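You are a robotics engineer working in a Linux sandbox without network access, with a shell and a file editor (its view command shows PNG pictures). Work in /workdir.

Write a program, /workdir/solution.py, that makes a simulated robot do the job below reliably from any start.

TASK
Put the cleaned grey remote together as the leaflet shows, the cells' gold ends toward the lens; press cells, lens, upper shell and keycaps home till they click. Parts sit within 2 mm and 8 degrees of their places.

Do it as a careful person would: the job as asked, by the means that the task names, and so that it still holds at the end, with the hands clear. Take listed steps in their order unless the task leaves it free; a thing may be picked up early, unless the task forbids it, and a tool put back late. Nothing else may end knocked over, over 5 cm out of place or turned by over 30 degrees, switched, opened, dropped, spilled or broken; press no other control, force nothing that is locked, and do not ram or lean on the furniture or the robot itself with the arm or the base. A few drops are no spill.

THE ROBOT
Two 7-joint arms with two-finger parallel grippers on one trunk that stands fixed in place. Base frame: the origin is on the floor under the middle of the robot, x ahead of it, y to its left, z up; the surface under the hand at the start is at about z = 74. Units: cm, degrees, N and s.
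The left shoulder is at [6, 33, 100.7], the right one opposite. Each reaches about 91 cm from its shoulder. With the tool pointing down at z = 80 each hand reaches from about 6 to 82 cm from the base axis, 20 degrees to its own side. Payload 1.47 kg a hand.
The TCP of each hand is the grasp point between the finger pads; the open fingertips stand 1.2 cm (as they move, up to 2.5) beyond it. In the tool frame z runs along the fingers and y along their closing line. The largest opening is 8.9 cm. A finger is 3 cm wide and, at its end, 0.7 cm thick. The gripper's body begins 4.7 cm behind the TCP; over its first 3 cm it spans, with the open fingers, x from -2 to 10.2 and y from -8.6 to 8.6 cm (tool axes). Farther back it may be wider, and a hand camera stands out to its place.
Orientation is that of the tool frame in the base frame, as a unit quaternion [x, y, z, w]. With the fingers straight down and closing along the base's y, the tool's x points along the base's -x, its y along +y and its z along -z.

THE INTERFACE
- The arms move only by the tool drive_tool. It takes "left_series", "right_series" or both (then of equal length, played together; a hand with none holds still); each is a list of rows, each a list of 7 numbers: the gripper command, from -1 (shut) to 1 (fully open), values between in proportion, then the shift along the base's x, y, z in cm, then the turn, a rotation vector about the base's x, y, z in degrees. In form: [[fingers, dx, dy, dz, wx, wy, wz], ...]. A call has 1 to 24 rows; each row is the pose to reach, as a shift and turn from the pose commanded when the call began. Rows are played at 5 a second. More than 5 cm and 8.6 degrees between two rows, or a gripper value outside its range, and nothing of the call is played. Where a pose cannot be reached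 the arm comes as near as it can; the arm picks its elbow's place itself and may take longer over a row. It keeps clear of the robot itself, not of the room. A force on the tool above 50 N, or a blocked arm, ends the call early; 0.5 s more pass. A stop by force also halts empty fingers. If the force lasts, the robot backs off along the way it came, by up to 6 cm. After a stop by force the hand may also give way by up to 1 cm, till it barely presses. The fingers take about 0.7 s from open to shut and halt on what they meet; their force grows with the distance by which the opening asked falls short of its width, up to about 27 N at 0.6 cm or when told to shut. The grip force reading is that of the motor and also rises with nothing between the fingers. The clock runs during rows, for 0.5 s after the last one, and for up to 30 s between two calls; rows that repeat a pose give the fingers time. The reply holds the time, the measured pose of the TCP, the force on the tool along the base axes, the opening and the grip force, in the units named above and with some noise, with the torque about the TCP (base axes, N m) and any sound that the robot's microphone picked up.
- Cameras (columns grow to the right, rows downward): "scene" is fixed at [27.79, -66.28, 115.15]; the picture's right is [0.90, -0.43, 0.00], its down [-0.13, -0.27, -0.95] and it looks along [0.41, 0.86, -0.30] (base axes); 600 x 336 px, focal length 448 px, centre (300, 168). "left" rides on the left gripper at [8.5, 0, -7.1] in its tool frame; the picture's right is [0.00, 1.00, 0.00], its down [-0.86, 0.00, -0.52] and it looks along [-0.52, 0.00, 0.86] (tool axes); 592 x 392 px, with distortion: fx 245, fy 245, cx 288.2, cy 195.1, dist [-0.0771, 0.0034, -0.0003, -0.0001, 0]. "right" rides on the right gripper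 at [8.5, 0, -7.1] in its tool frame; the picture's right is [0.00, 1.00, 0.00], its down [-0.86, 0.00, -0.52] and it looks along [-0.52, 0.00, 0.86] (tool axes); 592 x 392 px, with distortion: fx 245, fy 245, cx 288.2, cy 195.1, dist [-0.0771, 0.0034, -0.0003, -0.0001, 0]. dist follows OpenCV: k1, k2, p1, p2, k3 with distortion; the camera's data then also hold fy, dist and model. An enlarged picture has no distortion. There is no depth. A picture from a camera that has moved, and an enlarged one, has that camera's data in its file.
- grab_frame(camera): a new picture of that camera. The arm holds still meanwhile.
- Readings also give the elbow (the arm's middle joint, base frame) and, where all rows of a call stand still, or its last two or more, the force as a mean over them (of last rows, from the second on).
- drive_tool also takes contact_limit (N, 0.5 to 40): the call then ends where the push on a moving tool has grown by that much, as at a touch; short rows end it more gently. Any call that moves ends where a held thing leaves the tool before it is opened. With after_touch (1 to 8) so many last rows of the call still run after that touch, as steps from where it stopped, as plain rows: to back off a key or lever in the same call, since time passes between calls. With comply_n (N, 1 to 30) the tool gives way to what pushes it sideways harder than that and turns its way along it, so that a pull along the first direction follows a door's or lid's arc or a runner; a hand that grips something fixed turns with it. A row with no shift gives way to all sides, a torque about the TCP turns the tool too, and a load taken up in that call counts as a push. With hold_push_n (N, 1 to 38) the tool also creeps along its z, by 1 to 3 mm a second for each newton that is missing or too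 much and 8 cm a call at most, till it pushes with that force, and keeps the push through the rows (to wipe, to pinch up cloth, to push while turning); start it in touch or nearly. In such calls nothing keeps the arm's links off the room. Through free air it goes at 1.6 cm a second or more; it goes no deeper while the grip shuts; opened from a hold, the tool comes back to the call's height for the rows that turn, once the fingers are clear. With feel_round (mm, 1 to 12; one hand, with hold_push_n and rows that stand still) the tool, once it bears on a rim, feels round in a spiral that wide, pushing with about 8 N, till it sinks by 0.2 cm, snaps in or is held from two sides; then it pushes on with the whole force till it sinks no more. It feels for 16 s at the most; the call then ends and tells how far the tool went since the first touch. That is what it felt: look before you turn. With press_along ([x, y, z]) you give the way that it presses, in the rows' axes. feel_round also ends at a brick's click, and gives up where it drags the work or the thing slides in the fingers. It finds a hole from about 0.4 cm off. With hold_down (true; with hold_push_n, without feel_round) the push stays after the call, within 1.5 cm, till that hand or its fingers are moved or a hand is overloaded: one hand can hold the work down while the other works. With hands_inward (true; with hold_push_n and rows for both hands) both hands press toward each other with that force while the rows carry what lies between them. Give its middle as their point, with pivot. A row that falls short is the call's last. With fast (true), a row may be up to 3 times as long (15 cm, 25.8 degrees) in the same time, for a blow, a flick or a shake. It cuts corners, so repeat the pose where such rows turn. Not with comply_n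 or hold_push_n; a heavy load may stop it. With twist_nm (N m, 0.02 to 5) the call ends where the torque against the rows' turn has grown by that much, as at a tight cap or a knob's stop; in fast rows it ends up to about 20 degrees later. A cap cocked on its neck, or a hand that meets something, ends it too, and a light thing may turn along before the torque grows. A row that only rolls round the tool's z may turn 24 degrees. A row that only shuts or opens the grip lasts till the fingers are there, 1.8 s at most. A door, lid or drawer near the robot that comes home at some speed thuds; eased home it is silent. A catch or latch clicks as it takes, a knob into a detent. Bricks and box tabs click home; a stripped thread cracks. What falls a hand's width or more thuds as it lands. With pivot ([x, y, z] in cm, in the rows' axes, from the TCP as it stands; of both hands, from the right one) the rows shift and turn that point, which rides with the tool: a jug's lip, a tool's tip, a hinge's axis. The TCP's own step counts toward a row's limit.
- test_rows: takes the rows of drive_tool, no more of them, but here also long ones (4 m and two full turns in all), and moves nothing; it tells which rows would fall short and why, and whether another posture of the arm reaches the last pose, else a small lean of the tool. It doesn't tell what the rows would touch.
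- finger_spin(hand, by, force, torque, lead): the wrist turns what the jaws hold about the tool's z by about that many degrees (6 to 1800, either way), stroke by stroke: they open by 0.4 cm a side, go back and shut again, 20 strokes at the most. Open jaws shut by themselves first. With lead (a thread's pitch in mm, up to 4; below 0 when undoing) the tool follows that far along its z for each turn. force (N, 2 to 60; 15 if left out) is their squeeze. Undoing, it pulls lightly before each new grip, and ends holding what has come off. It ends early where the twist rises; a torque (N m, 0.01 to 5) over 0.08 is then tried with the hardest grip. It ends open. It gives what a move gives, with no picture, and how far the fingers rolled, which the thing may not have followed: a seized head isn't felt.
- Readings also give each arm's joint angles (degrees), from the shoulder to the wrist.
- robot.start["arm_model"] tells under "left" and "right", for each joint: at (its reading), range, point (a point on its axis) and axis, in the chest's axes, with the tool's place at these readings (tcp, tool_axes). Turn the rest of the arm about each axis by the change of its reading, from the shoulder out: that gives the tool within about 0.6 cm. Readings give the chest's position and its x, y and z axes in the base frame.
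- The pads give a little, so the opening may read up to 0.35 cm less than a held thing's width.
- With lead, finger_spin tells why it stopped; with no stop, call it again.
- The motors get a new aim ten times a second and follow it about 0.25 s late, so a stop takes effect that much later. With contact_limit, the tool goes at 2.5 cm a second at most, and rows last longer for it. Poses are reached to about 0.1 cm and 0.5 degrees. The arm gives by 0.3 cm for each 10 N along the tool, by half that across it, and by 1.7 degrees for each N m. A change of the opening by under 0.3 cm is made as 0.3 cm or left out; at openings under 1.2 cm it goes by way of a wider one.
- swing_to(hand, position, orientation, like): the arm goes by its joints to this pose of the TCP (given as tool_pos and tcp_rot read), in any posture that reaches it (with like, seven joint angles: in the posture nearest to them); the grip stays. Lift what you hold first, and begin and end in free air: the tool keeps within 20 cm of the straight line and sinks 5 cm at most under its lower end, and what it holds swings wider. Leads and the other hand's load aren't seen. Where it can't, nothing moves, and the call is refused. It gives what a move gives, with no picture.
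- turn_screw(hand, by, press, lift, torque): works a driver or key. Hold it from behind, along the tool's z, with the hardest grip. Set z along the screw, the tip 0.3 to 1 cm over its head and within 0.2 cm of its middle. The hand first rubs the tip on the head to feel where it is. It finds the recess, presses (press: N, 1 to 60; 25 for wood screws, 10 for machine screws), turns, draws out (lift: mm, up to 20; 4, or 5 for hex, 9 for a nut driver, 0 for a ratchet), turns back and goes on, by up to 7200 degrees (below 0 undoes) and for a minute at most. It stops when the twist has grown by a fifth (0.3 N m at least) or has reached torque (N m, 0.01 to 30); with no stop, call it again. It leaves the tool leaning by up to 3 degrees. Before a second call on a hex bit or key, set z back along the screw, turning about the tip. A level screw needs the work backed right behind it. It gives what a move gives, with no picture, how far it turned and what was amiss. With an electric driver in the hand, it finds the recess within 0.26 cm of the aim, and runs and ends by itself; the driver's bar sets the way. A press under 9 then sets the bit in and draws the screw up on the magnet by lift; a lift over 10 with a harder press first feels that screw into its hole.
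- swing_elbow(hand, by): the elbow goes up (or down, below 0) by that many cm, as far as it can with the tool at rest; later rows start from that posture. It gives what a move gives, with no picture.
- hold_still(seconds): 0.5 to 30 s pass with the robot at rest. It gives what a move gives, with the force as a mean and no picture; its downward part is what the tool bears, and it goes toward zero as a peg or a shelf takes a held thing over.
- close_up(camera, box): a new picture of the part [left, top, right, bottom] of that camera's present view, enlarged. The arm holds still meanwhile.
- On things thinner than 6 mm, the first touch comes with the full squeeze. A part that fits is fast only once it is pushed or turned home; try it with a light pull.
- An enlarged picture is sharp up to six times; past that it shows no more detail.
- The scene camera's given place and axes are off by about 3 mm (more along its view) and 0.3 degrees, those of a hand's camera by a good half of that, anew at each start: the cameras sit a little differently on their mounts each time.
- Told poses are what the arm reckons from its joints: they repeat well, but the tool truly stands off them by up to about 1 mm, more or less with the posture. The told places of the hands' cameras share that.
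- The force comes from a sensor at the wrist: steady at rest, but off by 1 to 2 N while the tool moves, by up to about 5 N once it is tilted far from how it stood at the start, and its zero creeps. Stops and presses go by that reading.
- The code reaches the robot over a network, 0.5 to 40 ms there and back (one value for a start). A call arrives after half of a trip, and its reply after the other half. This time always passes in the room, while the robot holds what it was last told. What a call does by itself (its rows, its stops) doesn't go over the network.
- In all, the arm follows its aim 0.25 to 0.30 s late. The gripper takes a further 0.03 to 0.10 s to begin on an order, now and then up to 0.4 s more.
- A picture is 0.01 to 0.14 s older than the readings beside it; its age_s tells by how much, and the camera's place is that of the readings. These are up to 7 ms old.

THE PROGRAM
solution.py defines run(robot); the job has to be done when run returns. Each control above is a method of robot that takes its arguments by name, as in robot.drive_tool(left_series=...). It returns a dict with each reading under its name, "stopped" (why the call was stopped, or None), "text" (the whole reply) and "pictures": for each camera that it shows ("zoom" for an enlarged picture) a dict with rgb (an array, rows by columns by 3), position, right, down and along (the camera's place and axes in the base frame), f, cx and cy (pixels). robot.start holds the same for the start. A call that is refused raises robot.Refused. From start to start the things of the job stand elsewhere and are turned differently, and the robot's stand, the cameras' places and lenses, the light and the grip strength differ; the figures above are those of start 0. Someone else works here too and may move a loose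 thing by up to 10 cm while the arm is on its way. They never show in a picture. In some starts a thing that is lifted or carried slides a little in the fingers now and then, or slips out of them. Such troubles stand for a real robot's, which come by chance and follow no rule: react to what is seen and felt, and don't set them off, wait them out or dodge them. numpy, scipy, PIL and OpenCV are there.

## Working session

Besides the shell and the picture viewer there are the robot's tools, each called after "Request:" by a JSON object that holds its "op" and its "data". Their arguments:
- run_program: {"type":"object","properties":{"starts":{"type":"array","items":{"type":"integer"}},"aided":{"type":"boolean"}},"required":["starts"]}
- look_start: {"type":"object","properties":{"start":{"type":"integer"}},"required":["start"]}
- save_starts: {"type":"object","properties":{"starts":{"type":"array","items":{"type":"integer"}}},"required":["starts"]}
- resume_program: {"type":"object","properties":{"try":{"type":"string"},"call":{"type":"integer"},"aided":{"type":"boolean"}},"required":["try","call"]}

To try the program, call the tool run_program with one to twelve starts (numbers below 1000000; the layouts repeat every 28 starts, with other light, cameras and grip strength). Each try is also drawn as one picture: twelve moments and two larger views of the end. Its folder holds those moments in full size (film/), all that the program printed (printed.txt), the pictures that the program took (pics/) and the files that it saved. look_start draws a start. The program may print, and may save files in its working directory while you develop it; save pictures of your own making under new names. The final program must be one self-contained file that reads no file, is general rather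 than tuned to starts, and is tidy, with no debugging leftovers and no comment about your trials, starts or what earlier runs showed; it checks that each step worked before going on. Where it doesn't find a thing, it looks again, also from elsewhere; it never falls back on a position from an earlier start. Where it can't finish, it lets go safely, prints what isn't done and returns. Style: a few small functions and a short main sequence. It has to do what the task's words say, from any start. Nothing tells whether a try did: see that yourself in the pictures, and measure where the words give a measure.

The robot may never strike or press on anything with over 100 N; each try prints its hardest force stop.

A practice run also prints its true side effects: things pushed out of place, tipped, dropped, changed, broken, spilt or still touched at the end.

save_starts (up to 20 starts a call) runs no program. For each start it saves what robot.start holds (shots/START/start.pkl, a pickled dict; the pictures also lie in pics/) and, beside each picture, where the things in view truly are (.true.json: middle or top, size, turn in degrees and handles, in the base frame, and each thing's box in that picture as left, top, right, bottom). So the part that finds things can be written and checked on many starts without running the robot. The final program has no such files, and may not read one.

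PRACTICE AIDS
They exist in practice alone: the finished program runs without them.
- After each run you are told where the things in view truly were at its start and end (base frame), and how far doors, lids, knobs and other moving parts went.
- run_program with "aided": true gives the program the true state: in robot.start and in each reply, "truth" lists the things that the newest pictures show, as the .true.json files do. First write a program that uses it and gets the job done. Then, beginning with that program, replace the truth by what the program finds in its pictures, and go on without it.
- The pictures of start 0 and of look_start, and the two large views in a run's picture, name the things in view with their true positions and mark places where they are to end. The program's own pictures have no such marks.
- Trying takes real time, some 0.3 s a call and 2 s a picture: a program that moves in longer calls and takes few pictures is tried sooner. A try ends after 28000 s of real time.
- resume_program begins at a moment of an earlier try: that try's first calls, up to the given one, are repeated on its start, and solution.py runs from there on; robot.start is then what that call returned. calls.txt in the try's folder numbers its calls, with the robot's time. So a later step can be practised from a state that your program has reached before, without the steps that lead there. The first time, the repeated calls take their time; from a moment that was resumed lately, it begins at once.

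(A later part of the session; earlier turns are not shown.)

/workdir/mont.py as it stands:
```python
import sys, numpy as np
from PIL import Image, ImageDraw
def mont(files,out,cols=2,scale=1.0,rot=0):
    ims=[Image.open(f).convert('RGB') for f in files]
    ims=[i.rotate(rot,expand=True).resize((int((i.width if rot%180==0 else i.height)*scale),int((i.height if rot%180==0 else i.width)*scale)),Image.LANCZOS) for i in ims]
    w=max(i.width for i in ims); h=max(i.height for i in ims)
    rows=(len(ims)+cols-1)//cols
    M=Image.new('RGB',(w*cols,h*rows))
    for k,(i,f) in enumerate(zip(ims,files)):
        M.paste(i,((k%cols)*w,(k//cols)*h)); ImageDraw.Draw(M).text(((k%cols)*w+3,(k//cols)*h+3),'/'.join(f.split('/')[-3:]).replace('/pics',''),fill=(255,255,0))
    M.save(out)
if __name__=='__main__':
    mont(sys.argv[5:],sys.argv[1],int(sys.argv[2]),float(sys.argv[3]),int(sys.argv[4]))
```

```bash
cd /workdir; D=runs/$(ls runs | tail -1); echo $D; cat $D/printed.txt | cut -c1-250; python3 mont.py /tmp/a.png 3 1 0 $D/pics/*zoom.png; tail -1 $D/calls.txt
```

```text
runs/011_start5
  46.6 r down       [ 73.   -24.94  77.59] err [0.   0.06 0.04] F [-0.2  0.2  0.1] o 2.41 0.1  
  47.4 r down       [ 73.   -25.08  77.11] err [ 0.   -0.02  0.01] F [0.  0.5 0.4] o 2.41 0.0  
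  48.2 r down       [ 73.02 -24.94  76.71] err [ 0.02  0.04 -0.04] F [0.  0.3 0.1] o 2.41 0.1  
  49.6 r grip       [ 73.03 -24.94  76.71] err [ 0.03  0.04 -0.04] F [-0.2  0.5  0. ] o 1.04 27.9  
  50.8 r line       [ 72.96 -24.99  83.75] err [-0.04 -0.01  0.  ] F [-0.1  0.  -0.1] o 1.04 28.0  
      zoom 0 cell held black and gold cell [72.9, -25.1, 81.5] 120.0 111 [80.9, 82.2]
  52.9 r swing      [53.96  8.97 83.03] err [-0.04  0.07  0.03] F [-0.2 -0.2 -0.1] o 1.01 27.9  
  53.8 r down       [54.01  8.95 79.39] err [ 0.01  0.05 -0.01] F [ 0.1  0.  -0.1] o 1.01 27.8  
  54.6 r down       [53.96  8.81 78.92] err [-0.03 -0.04 -0.03] F [-0.2  0.3  0. ] o 1.01 27.9  
  55.4 r down       [53.99  8.94 78.59] err [-0.04 -0.   -0.01] F [ 0.   0.2 -0.2] o 1.01 27.7  
  56.2 r feel       [54.03  8.91 78.51] err [ 0.   -0.03  0.01] F [-0.1  0.   0. ] o 1.01 28.0  
  57.0 r feel       [54.04  8.92 78.47] err [ 0.01 -0.02  0.07] F [-0.2 -0.2  1.1] o 1.01 27.4  
  57.8 r feel       [54.02  8.95 78.39] err [-0.01  0.01  0.09] F [-1.1 -0.6  3.2] o 1.01 28.1  
  58.6 r feel       [54.03  8.96 78.37] err [0.   0.02 0.17] F [-1.2 -1.   3.9] o 1.01 28.0  
      zoom 1 cell down black and gold cell [54.0, 8.9, 76.2] 89.0 111 [75.5, 76.8]
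  60.3 r grip       [54.01  8.99 78.4 ] err [-0.02  0.05  0.2 ] F [-0.7  1.7  1. ] o 1.6 0.1  
  61.2 r line       [54.    8.93 80.2 ] err [-0.03 -0.01 -0.  ] F [0.  0.3 0.3] o 1.65 0.0  
  62.4 r grip       [54.    8.93 80.21] err [-0.03 -0.01  0.01] F [-0.2  0.5 -0.1] o 0.0 21.2  
  64.5 r line       [54.05  8.96 79.07] err [0.02 0.02 0.  ] F [-0.3  0.3  0.7] o 0.0 20.9 stopped in row 8 (right hand): the force on the tool changed by as much as was asked; the  
  67.5 r line       [54.16  9.22 78.55] err [ 0.13  0.28 -0.52] F [-11.   -6.9  29.7] o 0.0 20.5  {'heard': 'snap'}
time_s: 67.5
left_tool_pos: [41.93, 41.94, 100.06]
left_tcp_rot: [1.0, 0.001, 0.002, -0.002]
left_contact_force: [0.1, 0.0, 0.3]
left_mean force: [0.09, 0.0, 0.24]
left_ft_torque: [0.0, 0.0, 0.0]
left_opening: 8.88
left_gripper_force: 0.0
left_joint angles: [-13.1, -20.4, -0.7, 131.9, -0.4, 68.4, -13.5]
left_elbow: [0.82, 31.89, 129.99]
right_tool_pos: [54.16, 9.22, 78.55]
right_tcp_rot: [1.0, 0.0, 0.001, -0.002]
right_contact_force: [-11.0, -6.9, 29.7]
right_mean force: [-8.49, -5.94, 24.01]
right_ft_torque: [-0.32, 0.24, -0.08]
right_opening: 0.0
right_gripper_force: 20.5
right_joint angles: [40.7, 45.1, 0.6, 82.2, -0.4, 52.6, 41.5]
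right_elbow: [24.5, -17.01, 117.7]
right joints allow a turn about the tool's z of: [160.0, -240.0]
chest position: [-0.08, -0.01, 100.68]
chest axes: [[1.0, 0.0, 0.0008], [0.0, 1.0, 0.0003], [-0.0008, -0.0003, 1.0]]
heard: snap
  68.3 r line       [54.04  8.92 79.5 ] err [ 0.01 -0.02 -2.05] F [-0.3  0.1  0.1] o 0.0 21.2  
      zoom 2 cell pressed black and gold cell [54.0, 8.9, 75.7] 91.0 95 [75.1, 76.2]
  69.7 r line       [54.    8.93 82.44] err [-0.03 -0.01 -2.11] F [-0.3  0.1  0.2] o 3.19 0.1  
  71.4 r swing      [ 54.28 -20.41  83.  ] err [-0.02 -0.01  0.  ] F [-0.1  0.5  0.1] o 3.19 0.1  
  72.6 r down       [ 54.28 -20.41  78.5 ] err [-0.02 -0.01 -0.05] F [-0.5  0.   0.3] o 3.19 0.0  
  73.4 r down       [ 54.31 -20.38  78.12] err [-0.01  0.01  0.02] F [0.1 0.2 0.5] o 3.19 0.2  
  74.2 r down       [ 54.32 -20.41  77.78] err [ 0.01 -0.    0.03] F [-0.3  0.2  0.4] o 3.19 0.0  
  75.3 r grip       [ 54.32 -20.41  77.78] err [ 0.01 -0.    0.03] F [-0.5 -0.1  0.6] o 1.99 27.8  
  76.5 r line       [ 54.31 -20.39  83.76] err [0.   0.02 0.01] F [-0.1 -0.1 -0.2] o 1.99 27.9  
      zoom 3 lens held dark red lens [54.3, -20.4, 81.3] -145.0 0 [80.9, 81.8]
  79.2 r swing      [58.03  9.99 82.9 ] err [ 0.03 -0.01 -0.1 ] F [ 0.  -0.1  0.3] o 1.99 28.0  
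      zoom 4 slot long blue keycap [63.0, 2.0, 75.5] -90.0 0 [74.9, 76.2]
75 79.2 s close_up
```

View /tmp/a.png

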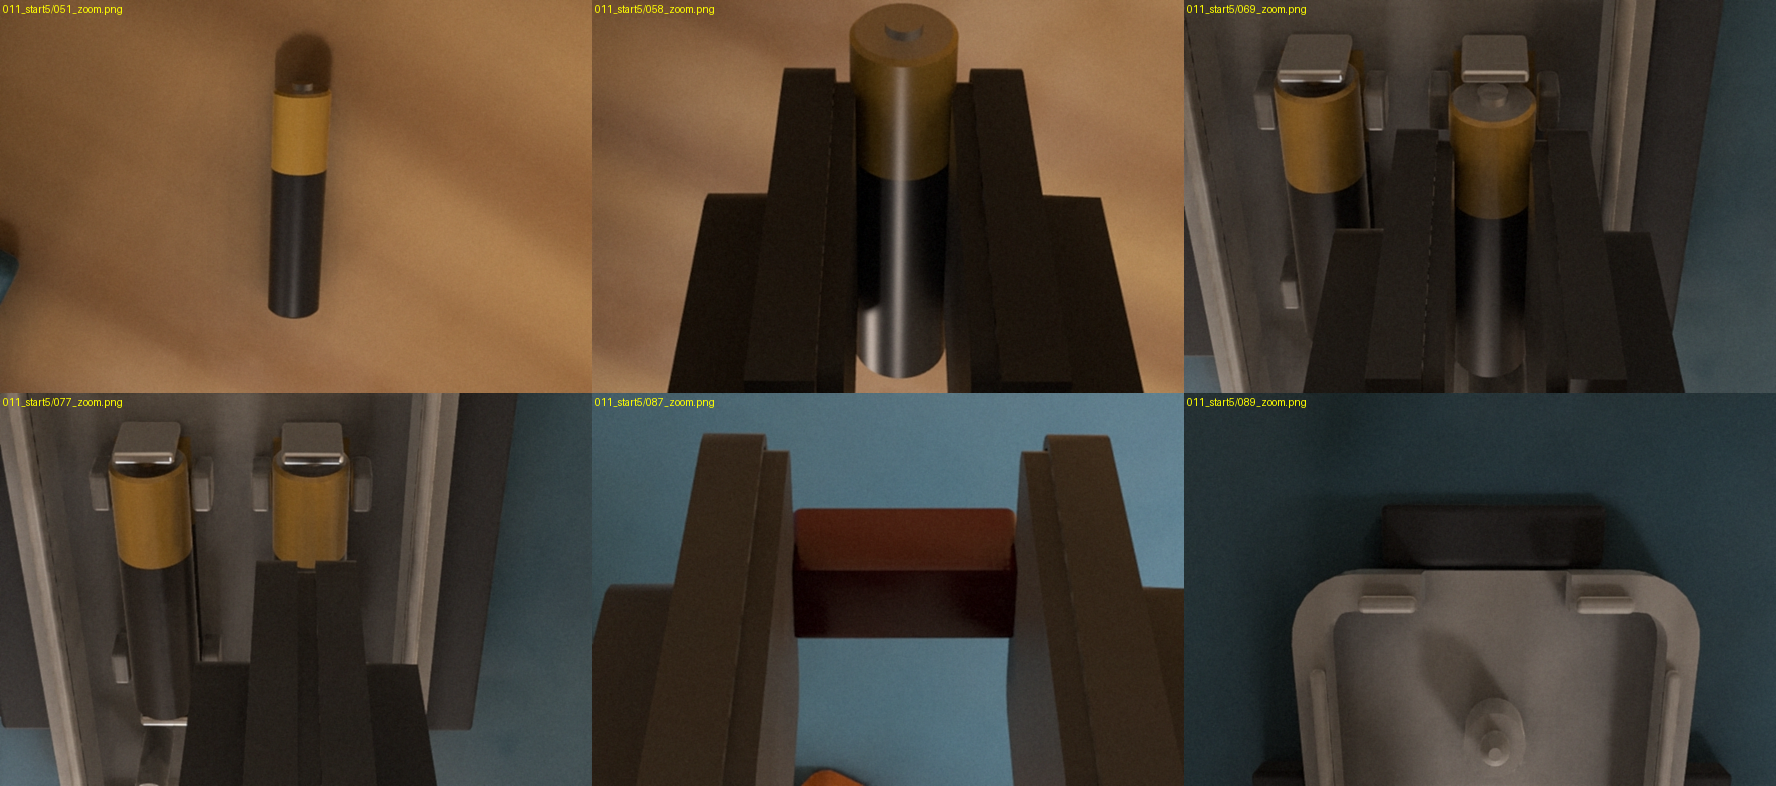

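```bash
cd /workdir; ls; ls dev; ls runs 2>/dev/null; cat dev/kin.py; cat dev/exp_base.py
```

```text
dev
mont.py
pics
runs
shots
solution.py
start0
tab.py
ba.py
exp_base.py
kin.py
kin0.py
leaf.py
probe_base.py
t1.py
tri.py
vis.py
002_start1
004_start0
005_start5
006_start5
007_start5
008_start15
008_start2
008_start3
009_start5
010_start5
011_start5
import numpy as np
from scipy.spatial.transform import Rotation as R
def rz(a):
    c,s,o=np.cos(a),np.sin(a),np.zeros_like(a)
    return np.stack([c,-s,o,s,c,o,o,o,o+1],-1).reshape(np.shape(a)+(3,3))
def ry(a):
    c,s,o=np.cos(a),np.sin(a),np.zeros_like(a)
    return np.stack([c,o,s,o,o+1,o,-s,o,c],-1).reshape(np.shape(a)+(3,3))
UP=np.array([5.25,0,29.3]); FORE=np.array([-7.75,0,34.25]); HANDV=np.array([-7.6,0,24.68])
LIM=np.array([[-175.0, 175.0], [-116.0, 118.0], [-175.0, 175.0], [-3.0, 181.0], [-175.0, 175.0], [-95.0, 178.0], [-175.0, 175.0]])
SH={'left':np.array([6,33,100.7]),'right':np.array([6,-33,100.7])}
SG={'left':-1,'right':1}
FLIP=np.diag([-1.,-1,1])
def fk(h,q):
    q=np.radians(q); s=SG[h]
    R3=rz(s*q[...,0])@ry(q[...,1])@rz(s*q[...,2]); E=SH[h]+R3@UP
    R4=R3@ry(q[...,3]); W=E+R4@FORE
    R6=R4@rz(s*q[...,4])@ry(q[...,5])
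    return W+R6@HANDV, R6@rz(s*q[...,6])@FLIP, E, W
def ik(h,pos,M,q5=np.radians(np.arange(-60,61,15.))):
    s=SG[h]; M=M@FLIP; t=M.T@(pos-SH[h]); rho=np.hypot(t[0],t[1]); phi=np.arctan2(t[1],t[0])
    lu,lf=np.linalg.norm(UP),np.linalg.norm(FORE); a0=np.arctan2(UP[0],UP[2])-np.arctan2(FORE[0],FORE[2])
    d4x=np.zeros_like(q5)
    for _ in range(6):
        y=-np.sin(q5)*d4x; x=-np.sqrt(np.maximum(rho**2-y*y,0))
        d6=np.stack([x,y,t[2]+0*x],-1)-HANDV
        c=((d6**2).sum(-1)-lu*lu-lf*lf)/(2*lu*lf); q4=a0+np.arccos(np.clip(c,-1,1))
        d4=ry(-q4)@UP+FORE; d4x=d4[:,0]
    q7=np.arctan2(y,x)-phi
    q6=np.arctan2(np.cos(q5)*d4x,d4[:,2])-np.arctan2(d6[:,0],d6[:,2])
    R3=M@rz(-q7)@ry(-q6)@rz(-q5)@ry(-q4)
    q1=np.arctan2(R3[:,1,2],R3[:,0,2]); q2=np.arccos(np.clip(R3[:,2,2],-1,1)); q3=np.arctan2(R3[:,2,1],-R3[:,2,0])
    a=np.stack([s*q1,q2,s*q3,q4,s*q5,q6,s*q7],-1); b=a+[np.pi,0,np.pi,0,0,0,0]; b[:,1]*=-1
    Q=(np.degrees(np.vstack([a,b]))+180)%360-180
    ok=np.tile(c<1,2)&(Q>LIM[:,0]).all(1)&(Q<LIM[:,1]).all(1)
    return Q[ok]
import pickle, time
np.set_printoptions(precision=2,suppress=True,linewidth=170)
def pose(p=(0,0,0),rot=np.eye(3)):
    T=np.eye(4); T[:3,:3]=rot; T[:3,3]=p; return T
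def turn(*w): return R.from_rotvec(w,degrees=True).as_matrix()
inv=np.linalg.inv
DOWN=np.diag([1.,-1,-1])
def tip(o): return np.sqrt(5.5**2-((o-1.8)/2)**2)-3
LOG=[]
class Arm:
    def __init__(s,robot,h):
        s.r=robot; s.h=h; s.read(robot.start); s.aim=s.tool.copy(); s.g=np.clip(s.opening/4.44-1,-1,1)
    def read(s,st):
        s.st=st; h=s.h; s.tool=pose(st[h+'_tool_pos'],R.from_quat(st[h+'_tcp_rot']).as_matrix()); s.opening=st[h+'_opening']; s.q=np.array(st[h+'_joint angles']); s.force=np.array(st[h+'_contact_force'])
        s.extra={k:v for k,v in st.items() if not k.startswith(('left','right','chest','text','truth','pictures','time','stopped','arm_model'))}
    def say(s,w):
        print(f'{s.st["time_s"]:6.1f} {s.h[0]} {w:10s}',s.tool[:3,3],'err',s.tool[:3,3]-s.aim[:3,3],'F',s.force,'o',s.opening,s.st[s.h+'_gripper_force'],(s.st['stopped'] or '')[:90],s.extra or '')
    def line(s,goal,opening=None,step=4.0,n=1,extra=0,what='line',**kw):
        if opening is not None: s.g=float(np.clip(opening/4.44-1,-1,1))
        d=goal[:3,3]-s.aim[:3,3]; w=R.from_matrix(goal[:3,:3]@s.aim[:3,:3].T).as_rotvec(degrees=True)
        n=int(min(24-extra,max(n,np.ceil(np.linalg.norm(d)/step),np.ceil(np.linalg.norm(w)/8))))
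        rows=[[s.g,*map(float,d*k/n),*map(float,w*k/n)] for k in [*range(1,n+1),*[n]*extra]]
        s.read(s.r.drive_tool(**{s.h+'_series':rows},**kw))
        if s.st['stopped'] and np.linalg.norm(d)>0:
            f=np.clip((s.tool[:3,3]-s.aim[:3,3])@d/(d@d),0,1); s.aim=pose(s.aim[:3,3]+f*d,turn(*(w*f))@s.aim[:3,:3])
        else: s.aim=goal.copy()
        s.say(what)
    def by(s,d,**kw): s.line(pose(d)@s.aim,**kw)
    def grip(s,o): s.line(s.aim,o,what='grip',extra=1)
    def swing(s,goal):
        Q=ik(s.h,goal[:3,3],goal[:3,:3]); m=np.minimum(Q-LIM[:,0],LIM[:,1]-Q).min(1)
        q=Q[np.argmin(np.abs(Q[:,2])+np.abs(Q[:,4])+5*np.maximum(0,25-m))]
        s.read(s.r.swing_to(hand=s.h,position=goal[:3,3].tolist(),orientation=R.from_matrix(goal[:3,:3]).as_quat().tolist(),like=q.tolist())); s.aim=goal.copy(); s.say('swing')
    def down(s,goal,**kw):
        # descend, correcting the sideways miss on the way
        for h in (0.8,0.35,0):
            e=s.tool[:3,3]-s.aim[:3,3] if h<0.8 else np.zeros(3); e[2]=0
            s.line(pose(np.array([0,0,h])-e)@goal,step=0.5 if h<0.8 else 2,what='down',**(kw if h<0.8 else {}))
            if s.st['stopped']: break
    def zoom(s,pt,z,tag=''):
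        q=(inv(s.tool)@np.r_[pt,1])[:3]-[8.5,0,-7.1]
        a=q@[-0.5173,0,0.8558]; u=q[1]/a; v=q@[-0.8558,0,-0.5173]/a
        k=1-0.0771*(u*u+v*v); u=288.2+245*u*k; v=195.1+245*v*k
        w,hh=296/z,196/z
        u=np.clip(u,w,592-w); v=np.clip(v,hh,392-hh)
        r=s.r.close_up(camera=s.h,box=[float(u-w),float(v-hh),float(u+w),float(v+hh)])
        LOG.append((tag,s.h,r['pictures']['zoom'],{k:v for k,v in s.st.items() if k!='pictures'}|{'truth':r.get('truth')}))
        pickle.dump(LOG,open('log.pkl','wb')); s.truth=r.get('truth')
        if s.truth:
            t=min(s.truth,key=lambda t:np.linalg.norm(np.array(t['centre'])-pt)); print('      zoom',len(LOG)-1,tag,t['name'],t['centre'],t['yaw'],t['tilt'],t['foot_top_z'])
def at(x,y,z,yaw=0,tilt=0): return pose([x,y,z],turn(0,0,yaw)@turn(0,-tilt,0)@DOWN)
def press(a,limit=36,step=0.15):
    a.by([0,0,-3],step=0.2,contact_limit=3)
    for k in range(22):
        a.by([0,0,-step],what='press')
        if a.force[2]>limit or 'heard' in a.extra: break
    a.by([0,0,-step],what='press')
    a.by([0,0,3.5])
def lower(a,n=10,f=4):
    for k in range(n):
        a.by([0,0,-0.1],what='feel')
        if np.linalg.norm(a.force)>f: break
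```

```bash
cd /workdir; cat dev/vis.py; cat tab.py; cat mont.py; tail -n 60 solution.py
```

```text
import numpy as np, cv2, pickle
from scipy.spatial.transform import Rotation as R
np.set_printoptions(precision=3,suppress=True,linewidth=170)
def pose(p=(0,0,0),rot=np.eye(3)):
    T=np.eye(4); T[:3,:3]=rot; T[:3,3]=p; return T
def turn(w): return R.from_rotvec(w,degrees=True).as_matrix()
def put(T,P): return np.asarray(P)@T[:3,:3].T+T[:3,3]
inv=np.linalg.inv
class View:
    def __init__(s,pic,tool,fix=np.eye(4)):
        s.rgb=pic['rgb']; s.img=cv2.GaussianBlur(pic['rgb'].astype(np.float32),(0,0),0.8)
        s.told=pose(pic['position'],np.array([pic['right'],pic['down'],pic['along']]).T); s.tool=tool
        s.f=pic['f']; s.c=np.array([pic['cx'],pic['cy']]); s.setfix(fix)
    def setfix(s,fix,shift=(0,0,0)):
        s.cam=pose(shift)@s.tool@fix@inv(s.tool)@s.told; s.eye=s.cam[:3,3]
    def project(s,P):
        q=(np.asarray(P)-s.eye)@s.cam[:3,:3]
        return q[...,:2]/q[...,2:]*s.f+s.c
    def ray(s,uv):
        q=(np.asarray(uv,float)-s.c)/s.f
        return np.concatenate([q,np.ones_like(q[...,:1])],-1)@s.cam[:3,:3].T
    def at(s,uv,z):
        d=s.ray(uv); return s.eye+d*((z-s.eye[2])/d[...,2:])
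def load(run):
    out=[]
    for tag,h,pic,st in pickle.load(open(f'/workdir/runs/{run}/log.pkl','rb')):
        v=View(pic,pose(st[h+'_tool_pos'],R.from_quat(st[h+'_tcp_rot']).as_matrix())); v.tag=tag; v.st=st; v.hand=h; out.append(v)
    return out
def rrect(l,w,r,z=0,c=(0,0),step=0.15):
    pts=[]
    for k,(sx,sy) in enumerate(((1,1),(-1,1),(-1,-1),(1,-1))):
        a=np.radians(np.linspace(90*k,90*k+90,13))
        pts.append(np.c_[sx*(l/2-r)+r*np.cos(a),sy*(w/2-r)+r*np.sin(a)])
    return np.c_[np.vstack(pts)+c,np.full(52,z)]
def along(loop,n):
    loop=np.vstack([loop,loop[:1]]); d=np.r_[0,np.cumsum(np.linalg.norm(np.diff(loop,axis=0),axis=1))]
    s=(np.arange(n)+.5)/n*d[-1]
    f=lambda s:np.stack([np.interp(s,d,loop[:,k]) for k in range(3)],-1)
    return f(s),f(s+0.01)-f(s-0.01)
def edges(v,P,T,reach):
    uv=v.project(P); t=v.project(P+0.1*T)-uv; t/=np.linalg.norm(t,axis=1)[:,None]+1e-9; n=np.c_[t[:,1],-t[:,0]]
    s=np.arange(-reach-2,reach+2.1,0.5)
    g=(uv[:,None]+s[:,None]*n[:,None]).astype(np.float32)
    prof=sum(cv2.remap(v.img,g+(k*t[:,None]).astype(np.float32),None,cv2.INTER_LINEAR,borderMode=cv2.BORDER_REPLICATE) for k in (-2,0,2))/3
    G=np.linalg.norm(prof[:,4:]-prof[:,:-4],axis=2); s=s[2:-2]
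    k=np.clip(np.argmax(G*np.exp(-0.5*(s/reach)**2),1),1,len(s)-2); i=np.arange(len(k))
    for _ in range(2): k=np.clip(k+np.sign(G[i,k+1]-G[i,k-1]).astype(int)*(np.maximum(G[i,k+1],G[i,k-1])>G[i,k]),1,len(s)-2)
    a,b,c=G[i,k-1],G[i,k],G[i,k+1]
    off=s[k]+0.5*np.clip(0.5*(a-c)/np.minimum(a-2*b+c,-1e-6),-1,1)
    h,w=v.img.shape[:2]
    ok=(uv>4).all(1)&(uv<[w-5,h-5]).all(1)&(b>6)&(b>=a)&(b>=c)
    return uv+off[:,None]*n,n,ok,b
def draw(v,loops,scale=1,col=(0,255,255),pts=None):
    im=cv2.resize(np.clip(255*(v.rgb/255.)**0.7,0,255).astype(np.uint8),None,fx=scale,fy=scale,interpolation=cv2.INTER_CUBIC)
    for L in loops:
        uv=(v.project(L)+0.5)*scale-0.5
        if np.abs(uv).max()<1e5: cv2.polylines(im,[np.round(uv*16).astype(np.int32)],True,col,1,cv2.LINE_AA,4)
    return im
def sheet(ims,out,cols=3):
    from PIL import Image
    h=max(i.shape[0] for i in ims); w=max(i.shape[1] for i in ims)
    M=np.zeros((h*((len(ims)+cols-1)//cols),w*cols,3),np.uint8)
    for k,i in enumerate(ims): M[k//cols*h:k//cols*h+i.shape[0],k%cols*w:k%cols*w+i.shape[1]]=i
    Image.fromarray(M).save(out)
import json,sys,pickle
for s in [26,27]:
    T={}
    for c in ['scene','left','right']:
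        for t in json.load(open(f'shots/{s}/pics/000_{c}.true.json'))['things']:
            T[(t['name'],tuple(t['centre']))]=t
    d=pickle.load(open(f'shots/{s}/start.pkl','rb'))
    print('==',s,len(T),d['left_tool_pos'],d['right_tool_pos'],d['chest position'],d['pictures']['scene']['position'])
    print('; '.join(f"{k[0].replace(' keycap','')} {t['centre']} y{t['yaw']:.0f}"+(f" t{t['tilt']}" if t['tilt'] else '') for k,t in sorted(T.items())))
import sys, numpy as np
from PIL import Image, ImageDraw
def mont(files,out,cols=2,scale=1.0,rot=0):
    ims=[Image.open(f).convert('RGB') for f in files]
    ims=[i.rotate(rot,expand=True).resize((int((i.width if rot%180==0 else i.height)*scale),int((i.height if rot%180==0 else i.width)*scale)),Image.LANCZOS) for i in ims]
    w=max(i.width for i in ims); h=max(i.height for i in ims)
    rows=(len(ims)+cols-1)//cols
    M=Image.new('RGB',(w*cols,h*rows))
    for k,(i,f) in enumerate(zip(ims,files)):
        M.paste(i,((k%cols)*w,(k//cols)*h)); ImageDraw.Draw(M).text(((k%cols)*w+3,(k//cols)*h+3),'/'.join(f.split('/')[-3:]).replace('/pics',''),fill=(255,255,0))
    M.save(out)
if __name__=='__main__':
    mont(sys.argv[5:],sys.argv[1],int(sys.argv[2]),float(sys.argv[3]),int(sys.argv[4]))
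        n=int(min(24-extra,max(n,np.ceil(np.linalg.norm(d)/step),np.ceil(np.linalg.norm(w)/8))))
        rows=[[s.g,*map(float,d*k/n),*map(float,w*k/n)] for k in [*range(1,n+1),*[n]*extra]]
        s.read(s.r.drive_tool(**{s.h+'_series':rows},**kw))
        if s.st['stopped'] and np.linalg.norm(d)>0:
            f=np.clip((s.tool[:3,3]-s.aim[:3,3])@d/(d@d),0,1); s.aim=pose(s.aim[:3,3]+f*d,turn(*(w*f))@s.aim[:3,:3])
        else: s.aim=goal.copy()
        s.say(what)
    def by(s,d,**kw): s.line(pose(d)@s.aim,**kw)
    def grip(s,o): s.line(s.aim,o,what='grip',extra=1)
    def swing(s,goal):
        Q=ik(s.h,goal[:3,3],goal[:3,:3]); m=np.minimum(Q-LIM[:,0],LIM[:,1]-Q).min(1)
        q=Q[np.argmin(np.abs(Q[:,2])+np.abs(Q[:,4])+5*np.maximum(0,25-m))]
        s.read(s.r.swing_to(hand=s.h,position=goal[:3,3].tolist(),orientation=R.from_matrix(goal[:3,:3]).as_quat().tolist(),like=q.tolist())); s.aim=goal.copy(); s.say('swing')
    def down(s,goal,**kw):
        # descend, correcting the sideways miss on the way
        for h in (0.8,0.35,0):
            e=s.tool[:3,3]-s.aim[:3,3] if h<0.8 else np.zeros(3); e[2]=0
            s.line(pose(np.array([0,0,h])-e)@goal,step=0.5 if h<0.8 else 2,what='down',**(kw if h<0.8 else {}))
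            if s.st['stopped']: break
    def zoom(s,pt,z,tag=''):
        q=(inv(s.tool)@np.r_[pt,1])[:3]-[8.5,0,-7.1]
        a=q@[-0.5173,0,0.8558]; u=q[1]/a; v=q@[-0.8558,0,-0.5173]/a
        k=1-0.0771*(u*u+v*v); u=288.2+245*u*k; v=195.1+245*v*k
        w,hh=296/z,196/z
        u=np.clip(u,w,592-w); v=np.clip(v,hh,392-hh)
        r=s.r.close_up(camera=s.h,box=[float(u-w),float(v-hh),float(u+w),float(v+hh)])
        LOG.append((tag,s.h,r['pictures']['zoom'],{k:v for k,v in s.st.items() if k!='pictures'}|{'truth':r.get('truth')}))
        pickle.dump(LOG,open('log.pkl','wb')); s.truth=r.get('truth')
        if s.truth:
            t=min(s.truth,key=lambda t:np.linalg.norm(np.array(t['centre'])-pt)); print('      zoom',len(LOG)-1,tag,t['name'],t['centre'],t['yaw'],t['tilt'],t['foot_top_z'])
def at(x,y,z,yaw=0,tilt=0): return pose([x,y,z],turn(0,0,yaw)@turn(0,-tilt,0)@DOWN)
def press(a,limit=36,step=0.15):
    a.by([0,0,-3],step=0.2,contact_limit=3)
    for k in range(22):
        a.by([0,0,-step],what='press')
        if a.force[2]>limit or 'heard' in a.extra: break
    a.by([0,0,-step],what='press')
    a.by([0,0,3.5])
def lower(a,n=10,f=4):
    for k in range(n):
        a.by([0,0,-0.1],what='feel')
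        if np.linalg.norm(a.force)>f: break
def run(robot):
    L,a=Arm(robot,'left'),Arm(robot,'right')
    Z=74.9; X,Y=57,10
    a.aim=at(70,-25,85,31)
    a.down(at(73,-25,74+0.25+2.5,31)); a.grip(0); a.by([0,0,7]); a.zoom(a.tool[:3,3]-[0,0,2.3],5,'cell held')
    a.swing(at(X-3,Y-1.1,83))
    a.down(at(X-3,Y-1.1,Z+1.2+2.5)); lower(a)
    a.zoom(a.tool[:3,3]-[0,0,3],4,'cell down')
    a.grip(1.6); a.by([0,0,2]); a.grip(0)
    a.by([0,0,-3],step=0.2,contact_limit=3)
    a.line(a.aim,n=12,hold_push_n=30); print(a.st['text'])
    a.aim[2,3]=a.tool[2,3]
    a.by([0,0,3]); a.zoom(np.array([X-3,Y-1.1,75.7]),4,'cell pressed')
    a.by([0,0,3],opening=3.2)
    # lens, long axis at yaw -145 = 35; grip by its ends
    a.swing(at(54.3,-20.4,83,35-90)); a.down(at(54.3,-20.4,Z+0.35+2.5,35-90)); a.grip(0); a.by([0,0,6]); a.zoom(a.tool[:3,3]-[0,0,2.3],6,'lens held')
    a.swing(at(60,5,83,180)@pose(rot=np.eye(3)) if 0 else at(58,Y,83,0))
    a.zoom(np.array([X+8.4,Y,75.7]),4,'slot')
```

View /workdir/start0/pics/000_scene.png

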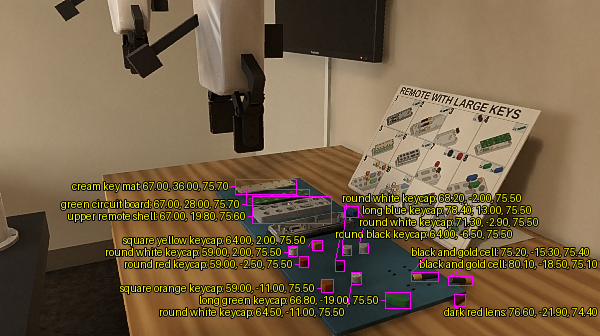

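```bash
cd /workdir; ls runs/011_start5 runs/011_start5/pics | head -60; tail -n 20 runs/011_start5/printed.txt; cat shots/5/pics/000_left.true.json | head -c 2500; cat dev/ba.py
```

```text
runs/011_start5:
calls.txt
film
film.png
log.pkl
pics
printed.txt
solution.py

runs/011_start5/pics:
051_zoom.json
051_zoom.png
058_zoom.json
058_zoom.png
069_zoom.json
069_zoom.png
077_zoom.json
077_zoom.png
087_zoom.json
087_zoom.png
089_zoom.json
089_zoom.png
right_opening: 0.0
right_gripper_force: 20.5
right_joint angles: [40.7, 45.1, 0.6, 82.2, -0.4, 52.6, 41.5]
right_elbow: [24.5, -17.01, 117.7]
right joints allow a turn about the tool's z of: [160.0, -240.0]
chest position: [-0.08, -0.01, 100.68]
chest axes: [[1.0, 0.0, 0.0008], [0.0, 1.0, 0.0003], [-0.0008, -0.0003, 1.0]]
heard: snap
  68.3 r line       [54.04  8.92 79.5 ] err [ 0.01 -0.02 -2.05] F [-0.3  0.1  0.1] o 0.0 21.2  
      zoom 2 cell pressed black and gold cell [54.0, 8.9, 75.7] 91.0 95 [75.1, 76.2]
  69.7 r line       [54.    8.93 82.44] err [-0.03 -0.01 -2.11] F [-0.3  0.1  0.2] o 3.19 0.1  
  71.4 r swing      [ 54.28 -20.41  83.  ] err [-0.02 -0.01  0.  ] F [-0.1  0.5  0.1] o 3.19 0.1  
  72.6 r down       [ 54.28 -20.41  78.5 ] err [-0.02 -0.01 -0.05] F [-0.5  0.   0.3] o 3.19 0.0  
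  73.4 r down       [ 54.31 -20.38  78.12] err [-0.01  0.01  0.02] F [0.1 0.2 0.5] o 3.19 0.2  
  74.2 r down       [ 54.32 -20.41  77.78] err [ 0.01 -0.    0.03] F [-0.3  0.2  0.4] o 3.19 0.0  
  75.3 r grip       [ 54.32 -20.41  77.78] err [ 0.01 -0.    0.03] F [-0.5 -0.1  0.6] o 1.99 27.8  
  76.5 r line       [ 54.31 -20.39  83.76] err [0.   0.02 0.01] F [-0.1 -0.1 -0.2] o 1.99 27.9  
      zoom 3 lens held dark red lens [54.3, -20.4, 81.3] -145.0 0 [80.9, 81.8]
  79.2 r swing      [58.03  9.99 82.9 ] err [ 0.03 -0.01 -0.1 ] F [ 0.  -0.1  0.3] o 1.99 28.0  
      zoom 4 slot long blue keycap [63.0, 2.0, 75.5] -90.0 0 [74.9, 76.2]
{"time_s": 0.0, "things": [{"name": "green circuit board", "centre": [57.0, 28.0, 75.7], "size": [4.4, 15.0, 0.2], "yaw": -90.0, "tilt": 0, "foot_top_z": [75.6, 75.8], "box": [305, 168, 334, 236]}, {"name": "cream key mat", "centre": [57.0, 36.0, 75.7], "size": [4.4, 15.0, 0.3], "yaw": -90.0, "tilt": 0, "foot_top_z": [75.6, 75.9], "box": [344, 168, 380, 237]}, {"name": "black and gold cell", "centre": [66.0, -13.8, 75.4], "size": [1.0, 4.4, 1.0], "yaw": -86.0, "tilt": 0, "foot_top_z": [74.9, 75.9], "box": [111, 229, 125, 249]}, {"name": "black and gold cell", "centre": [73.0, -25.0, 74.5], "size": [1.0, 4.4, 1.0], "yaw": 121.0, "tilt": 108, "foot_top_z": [73.9, 75.2], "box": [78, 250, 96, 266]}, {"name": "dark red lens", "centre": [54.3, -20.4, 75.3], "size": [2.0, 0.8, 0.9], "yaw": -145.0, "tilt": 0, "foot_top_z": [74.9, 75.8], "box": [59, 187, 73, 197]}, {"name": "upper remote shell", "centre": [57.0, 19.8, 75.6], "size": [5.8, 17.6, 1.5], "yaw": -90.0, "tilt": 0, "foot_top_z": [74.9, 76.4], "box": [255, 159, 289, 244]}, {"name": "round red keycap", "centre": [49.0, -2.5, 75.5], "size": [1.6, 1.6, 1.3], "yaw": -90.0, "tilt": 0, "foot_top_z":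 [74.9, 76.2], "box": [138, 160, 150, 171]}, {"name": "round black keycap", "centre": [54.0, -6.5, 75.5], "size": [1.6, 1.6, 1.3], "yaw": -90.0, "tilt": 0, "foot_top_z": [74.9, 76.2], "box": [125, 185, 136, 196]}, {"name": "long blue keycap", "centre": [63.0, 2.0, 75.5], "size": [1.5, 3.6, 1.3], "yaw": -90.0, "tilt": 0, "foot_top_z": [74.9, 76.2], "box": [180, 220, 191, 238]}, {"name": "long green keycap", "centre": [66.5, -2.7, 75.5], "size": [1.5, 3.6, 1.3], "yaw": -49.0, "tilt": 0, "foot_top_z": [74.9, 76.2], "box": [159, 235, 167, 244]}, {"name": "square orange keycap", "centre": [49.0, -11.0, 75.5], "size": [1.6, 1.6, 1.3], "yaw": -90.0, "tilt": 0, "foot_top_z": [74.9, 76.2], "box": [91, 161, 106, 172]}, {"name": "square yellow keycap", "centre": [54.0, 2.0, 75.5], "size": [1.6, 1.6, 1.3], "yaw": -90.0, "tilt": 0, "foot_top_z": [74.9, 76.2], "box": [169, 185, 181, 196]}, {"name": "round white keycap", "centre": [49.0, 2.0, 75.5], "size": [1.6, 1.6, 1.3], "yaw": -90.0, "tilt": 0, "foot_top_z": [74.9, 76.2], "box": [162, 160, 174, 171]}, {"name": "round white keycap", "centre": [58.2, -2.0, 75.5], "size": [1.6, 1.6, 1.3], "yaw": -90.0, "tilt": 0, "foot_top_z": [74.9, 76.2], "box": [155, 205, 165, 215]}, {"name": "round white keycap", "centre": [54.5, -11.0, 75.5], "size": [1.6, 1.6, 1.3], "yaw": -90.0, "tilt": 0, "from vis import *
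from scipy.optimize import least_squares
V=load('006_start5')+load('007_start5')[:9]
p0=dict(tx=0,ty=0,tz=0,rx=0,ry=0,rz=0,uz=76.4,ul=17.6,uw=5.8,ur=0.9,py=1.4,x1=6.9,x2=3.2,x3=-0.9,x4=-3.7,x5=-6.5,d=1.68,sq=1.7,sr=.35,ll=3.68,lw=1.6,
  bz=75.8,bl=15,bw=4.4,br=.3,h1x=6.6,h2x=-6.6,h2y=-1.2,hd=.54,mz=75.9,ly=10.0,lz=76.1,gz=75.2,gy=1.1,gx0=-0.8,gx1=-2.28,gw=1.05)
for i in range(len(V)):
    for k in 'xyz': p0[f'v{i}{k}']=0
def model(p):
    L=[]
    U=lambda l,w,r,x,y:L.append(('upper',rrect(l,w,r,p['uz'],(57+x,19.8+y)),40 if l<5 else 200))
    U(p['ul'],p['uw'],p['ur'],0,0)
    for y in (p['py'],-p['py']):
        for x in ('x1','x4','x5'): U(p['d'],p['d'],p['d']/2,p[x],y)
        U(p['sq'],p['sq'],p['sr'],p['x3'],y); U(p['ll'],p['lw'],p['lw']/2,p['x2'],y)
    for t,y,z in (('board',28,p['bz']),('mat',36,p['mz'])):
        L.append((t,rrect(p['bl'],p['bw'],p['br'],z,(57,y)),200))
        L.append((t,rrect(p['hd'],p['hd'],p['hd']/2,z,(57+p['h1x'],y)),20))
        L.append((t,rrect(p['hd'],p['hd'],p['hd']/2,z,(57+p['h2x'],y+p['h2y'])),20))
    L.append(('lower',rrect(p['ul'],p['uw'],p['ur'],p['lz'],(57,p['ly'])),200))
    for s in (1,-1): L.append(('lower',rrect(p['gx0']-p['gx1'],p['gw'],0.001,p['gz'],(57+(p['gx0']+p['gx1'])/2,p['ly']+s*p['gy'])),40))
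    return L
keys=list(p0); x=np.array([p0[k] for k in keys],float); x0=x.copy()
def setv(p):
    fix=pose([p['tx'],p['ty'],p['tz']])@pose([8.5,0,-7.1])@pose(rot=turn([p['rx'],p['ry'],p['rz']]))@pose([-8.5,0,7.1])
    for i,v in enumerate(V): v.setfix(fix,[p[f'v{i}{k}'] for k in 'xyz'])
    return fix
sig=np.array([0.03 if k[0]=='v' else 0.005 if k in('bz','uz','mz') else 0.3 for k in keys])
for reach in (14,10,6,4,3,2):
    p=dict(zip(keys,x)); setv(p); M=[along(L,n) for t,L,n in model(p)]
    P=np.vstack([m[0] for m in M]); T=np.vstack([m[1] for m in M])*50
    obs=[edges(v,P,T,reach) for v in V]
    def res(x):
        p=dict(zip(keys,x)); setv(p); P=np.vstack([along(L,n)[0] for t,L,n in model(p)])
        return np.concatenate([((v.project(P[ok])-e[ok])*n[ok]).sum(1) for v,(e,n,ok,b) in zip(V,obs)]+[(x-x0)/sig])
    for it in range(2):
        r=res(x); J=np.stack([(res(x+1e-3*np.eye(len(x))[i])-r)/1e-3 for i in range(len(x))],1)
        dx=np.zeros(len(x))
        for _ in range(8):
            w=1/np.sqrt(1+((r+J@dx)/(reach/5))**2); w[-len(x):]=2
            dx=np.linalg.lstsq(J*w[:,None],-r*w,rcond=None)[0]
        x=x+dx
    print(reach,len(r),np.median(np.abs(res(x))))
p=dict(zip(keys,x)); fix=setv(p)
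print({k:round(float(v),3) for k,v in p.items() if k[0]!='v'}); print(x[-3*len(V):].reshape(-1,3))
pickle.dump(V,open('/tmp/V5.pkl','wb'))
sheet([draw(v,[L for t,L,n in model(p)]) for v in [V[i] for i in (0,1,2,3,4,5,12,15,16,17,18,19)]],'/tmp/a.png')
```

```bash
cd /workdir; python mont.py /tmp/a.png 2 1.3 0 runs/011_start5/pics/0{58,77,87,89}_zoom.png; cat runs/011_start5/calls.txt | tail -8
```

```text
68 72.6 s drive_tool
69 73.4 s drive_tool
70 74.2 s drive_tool
71 75.3 s drive_tool
72 76.5 s drive_tool
73 76.5 s close_up
74 79.2 s swing_to
75 79.2 s close_up
```

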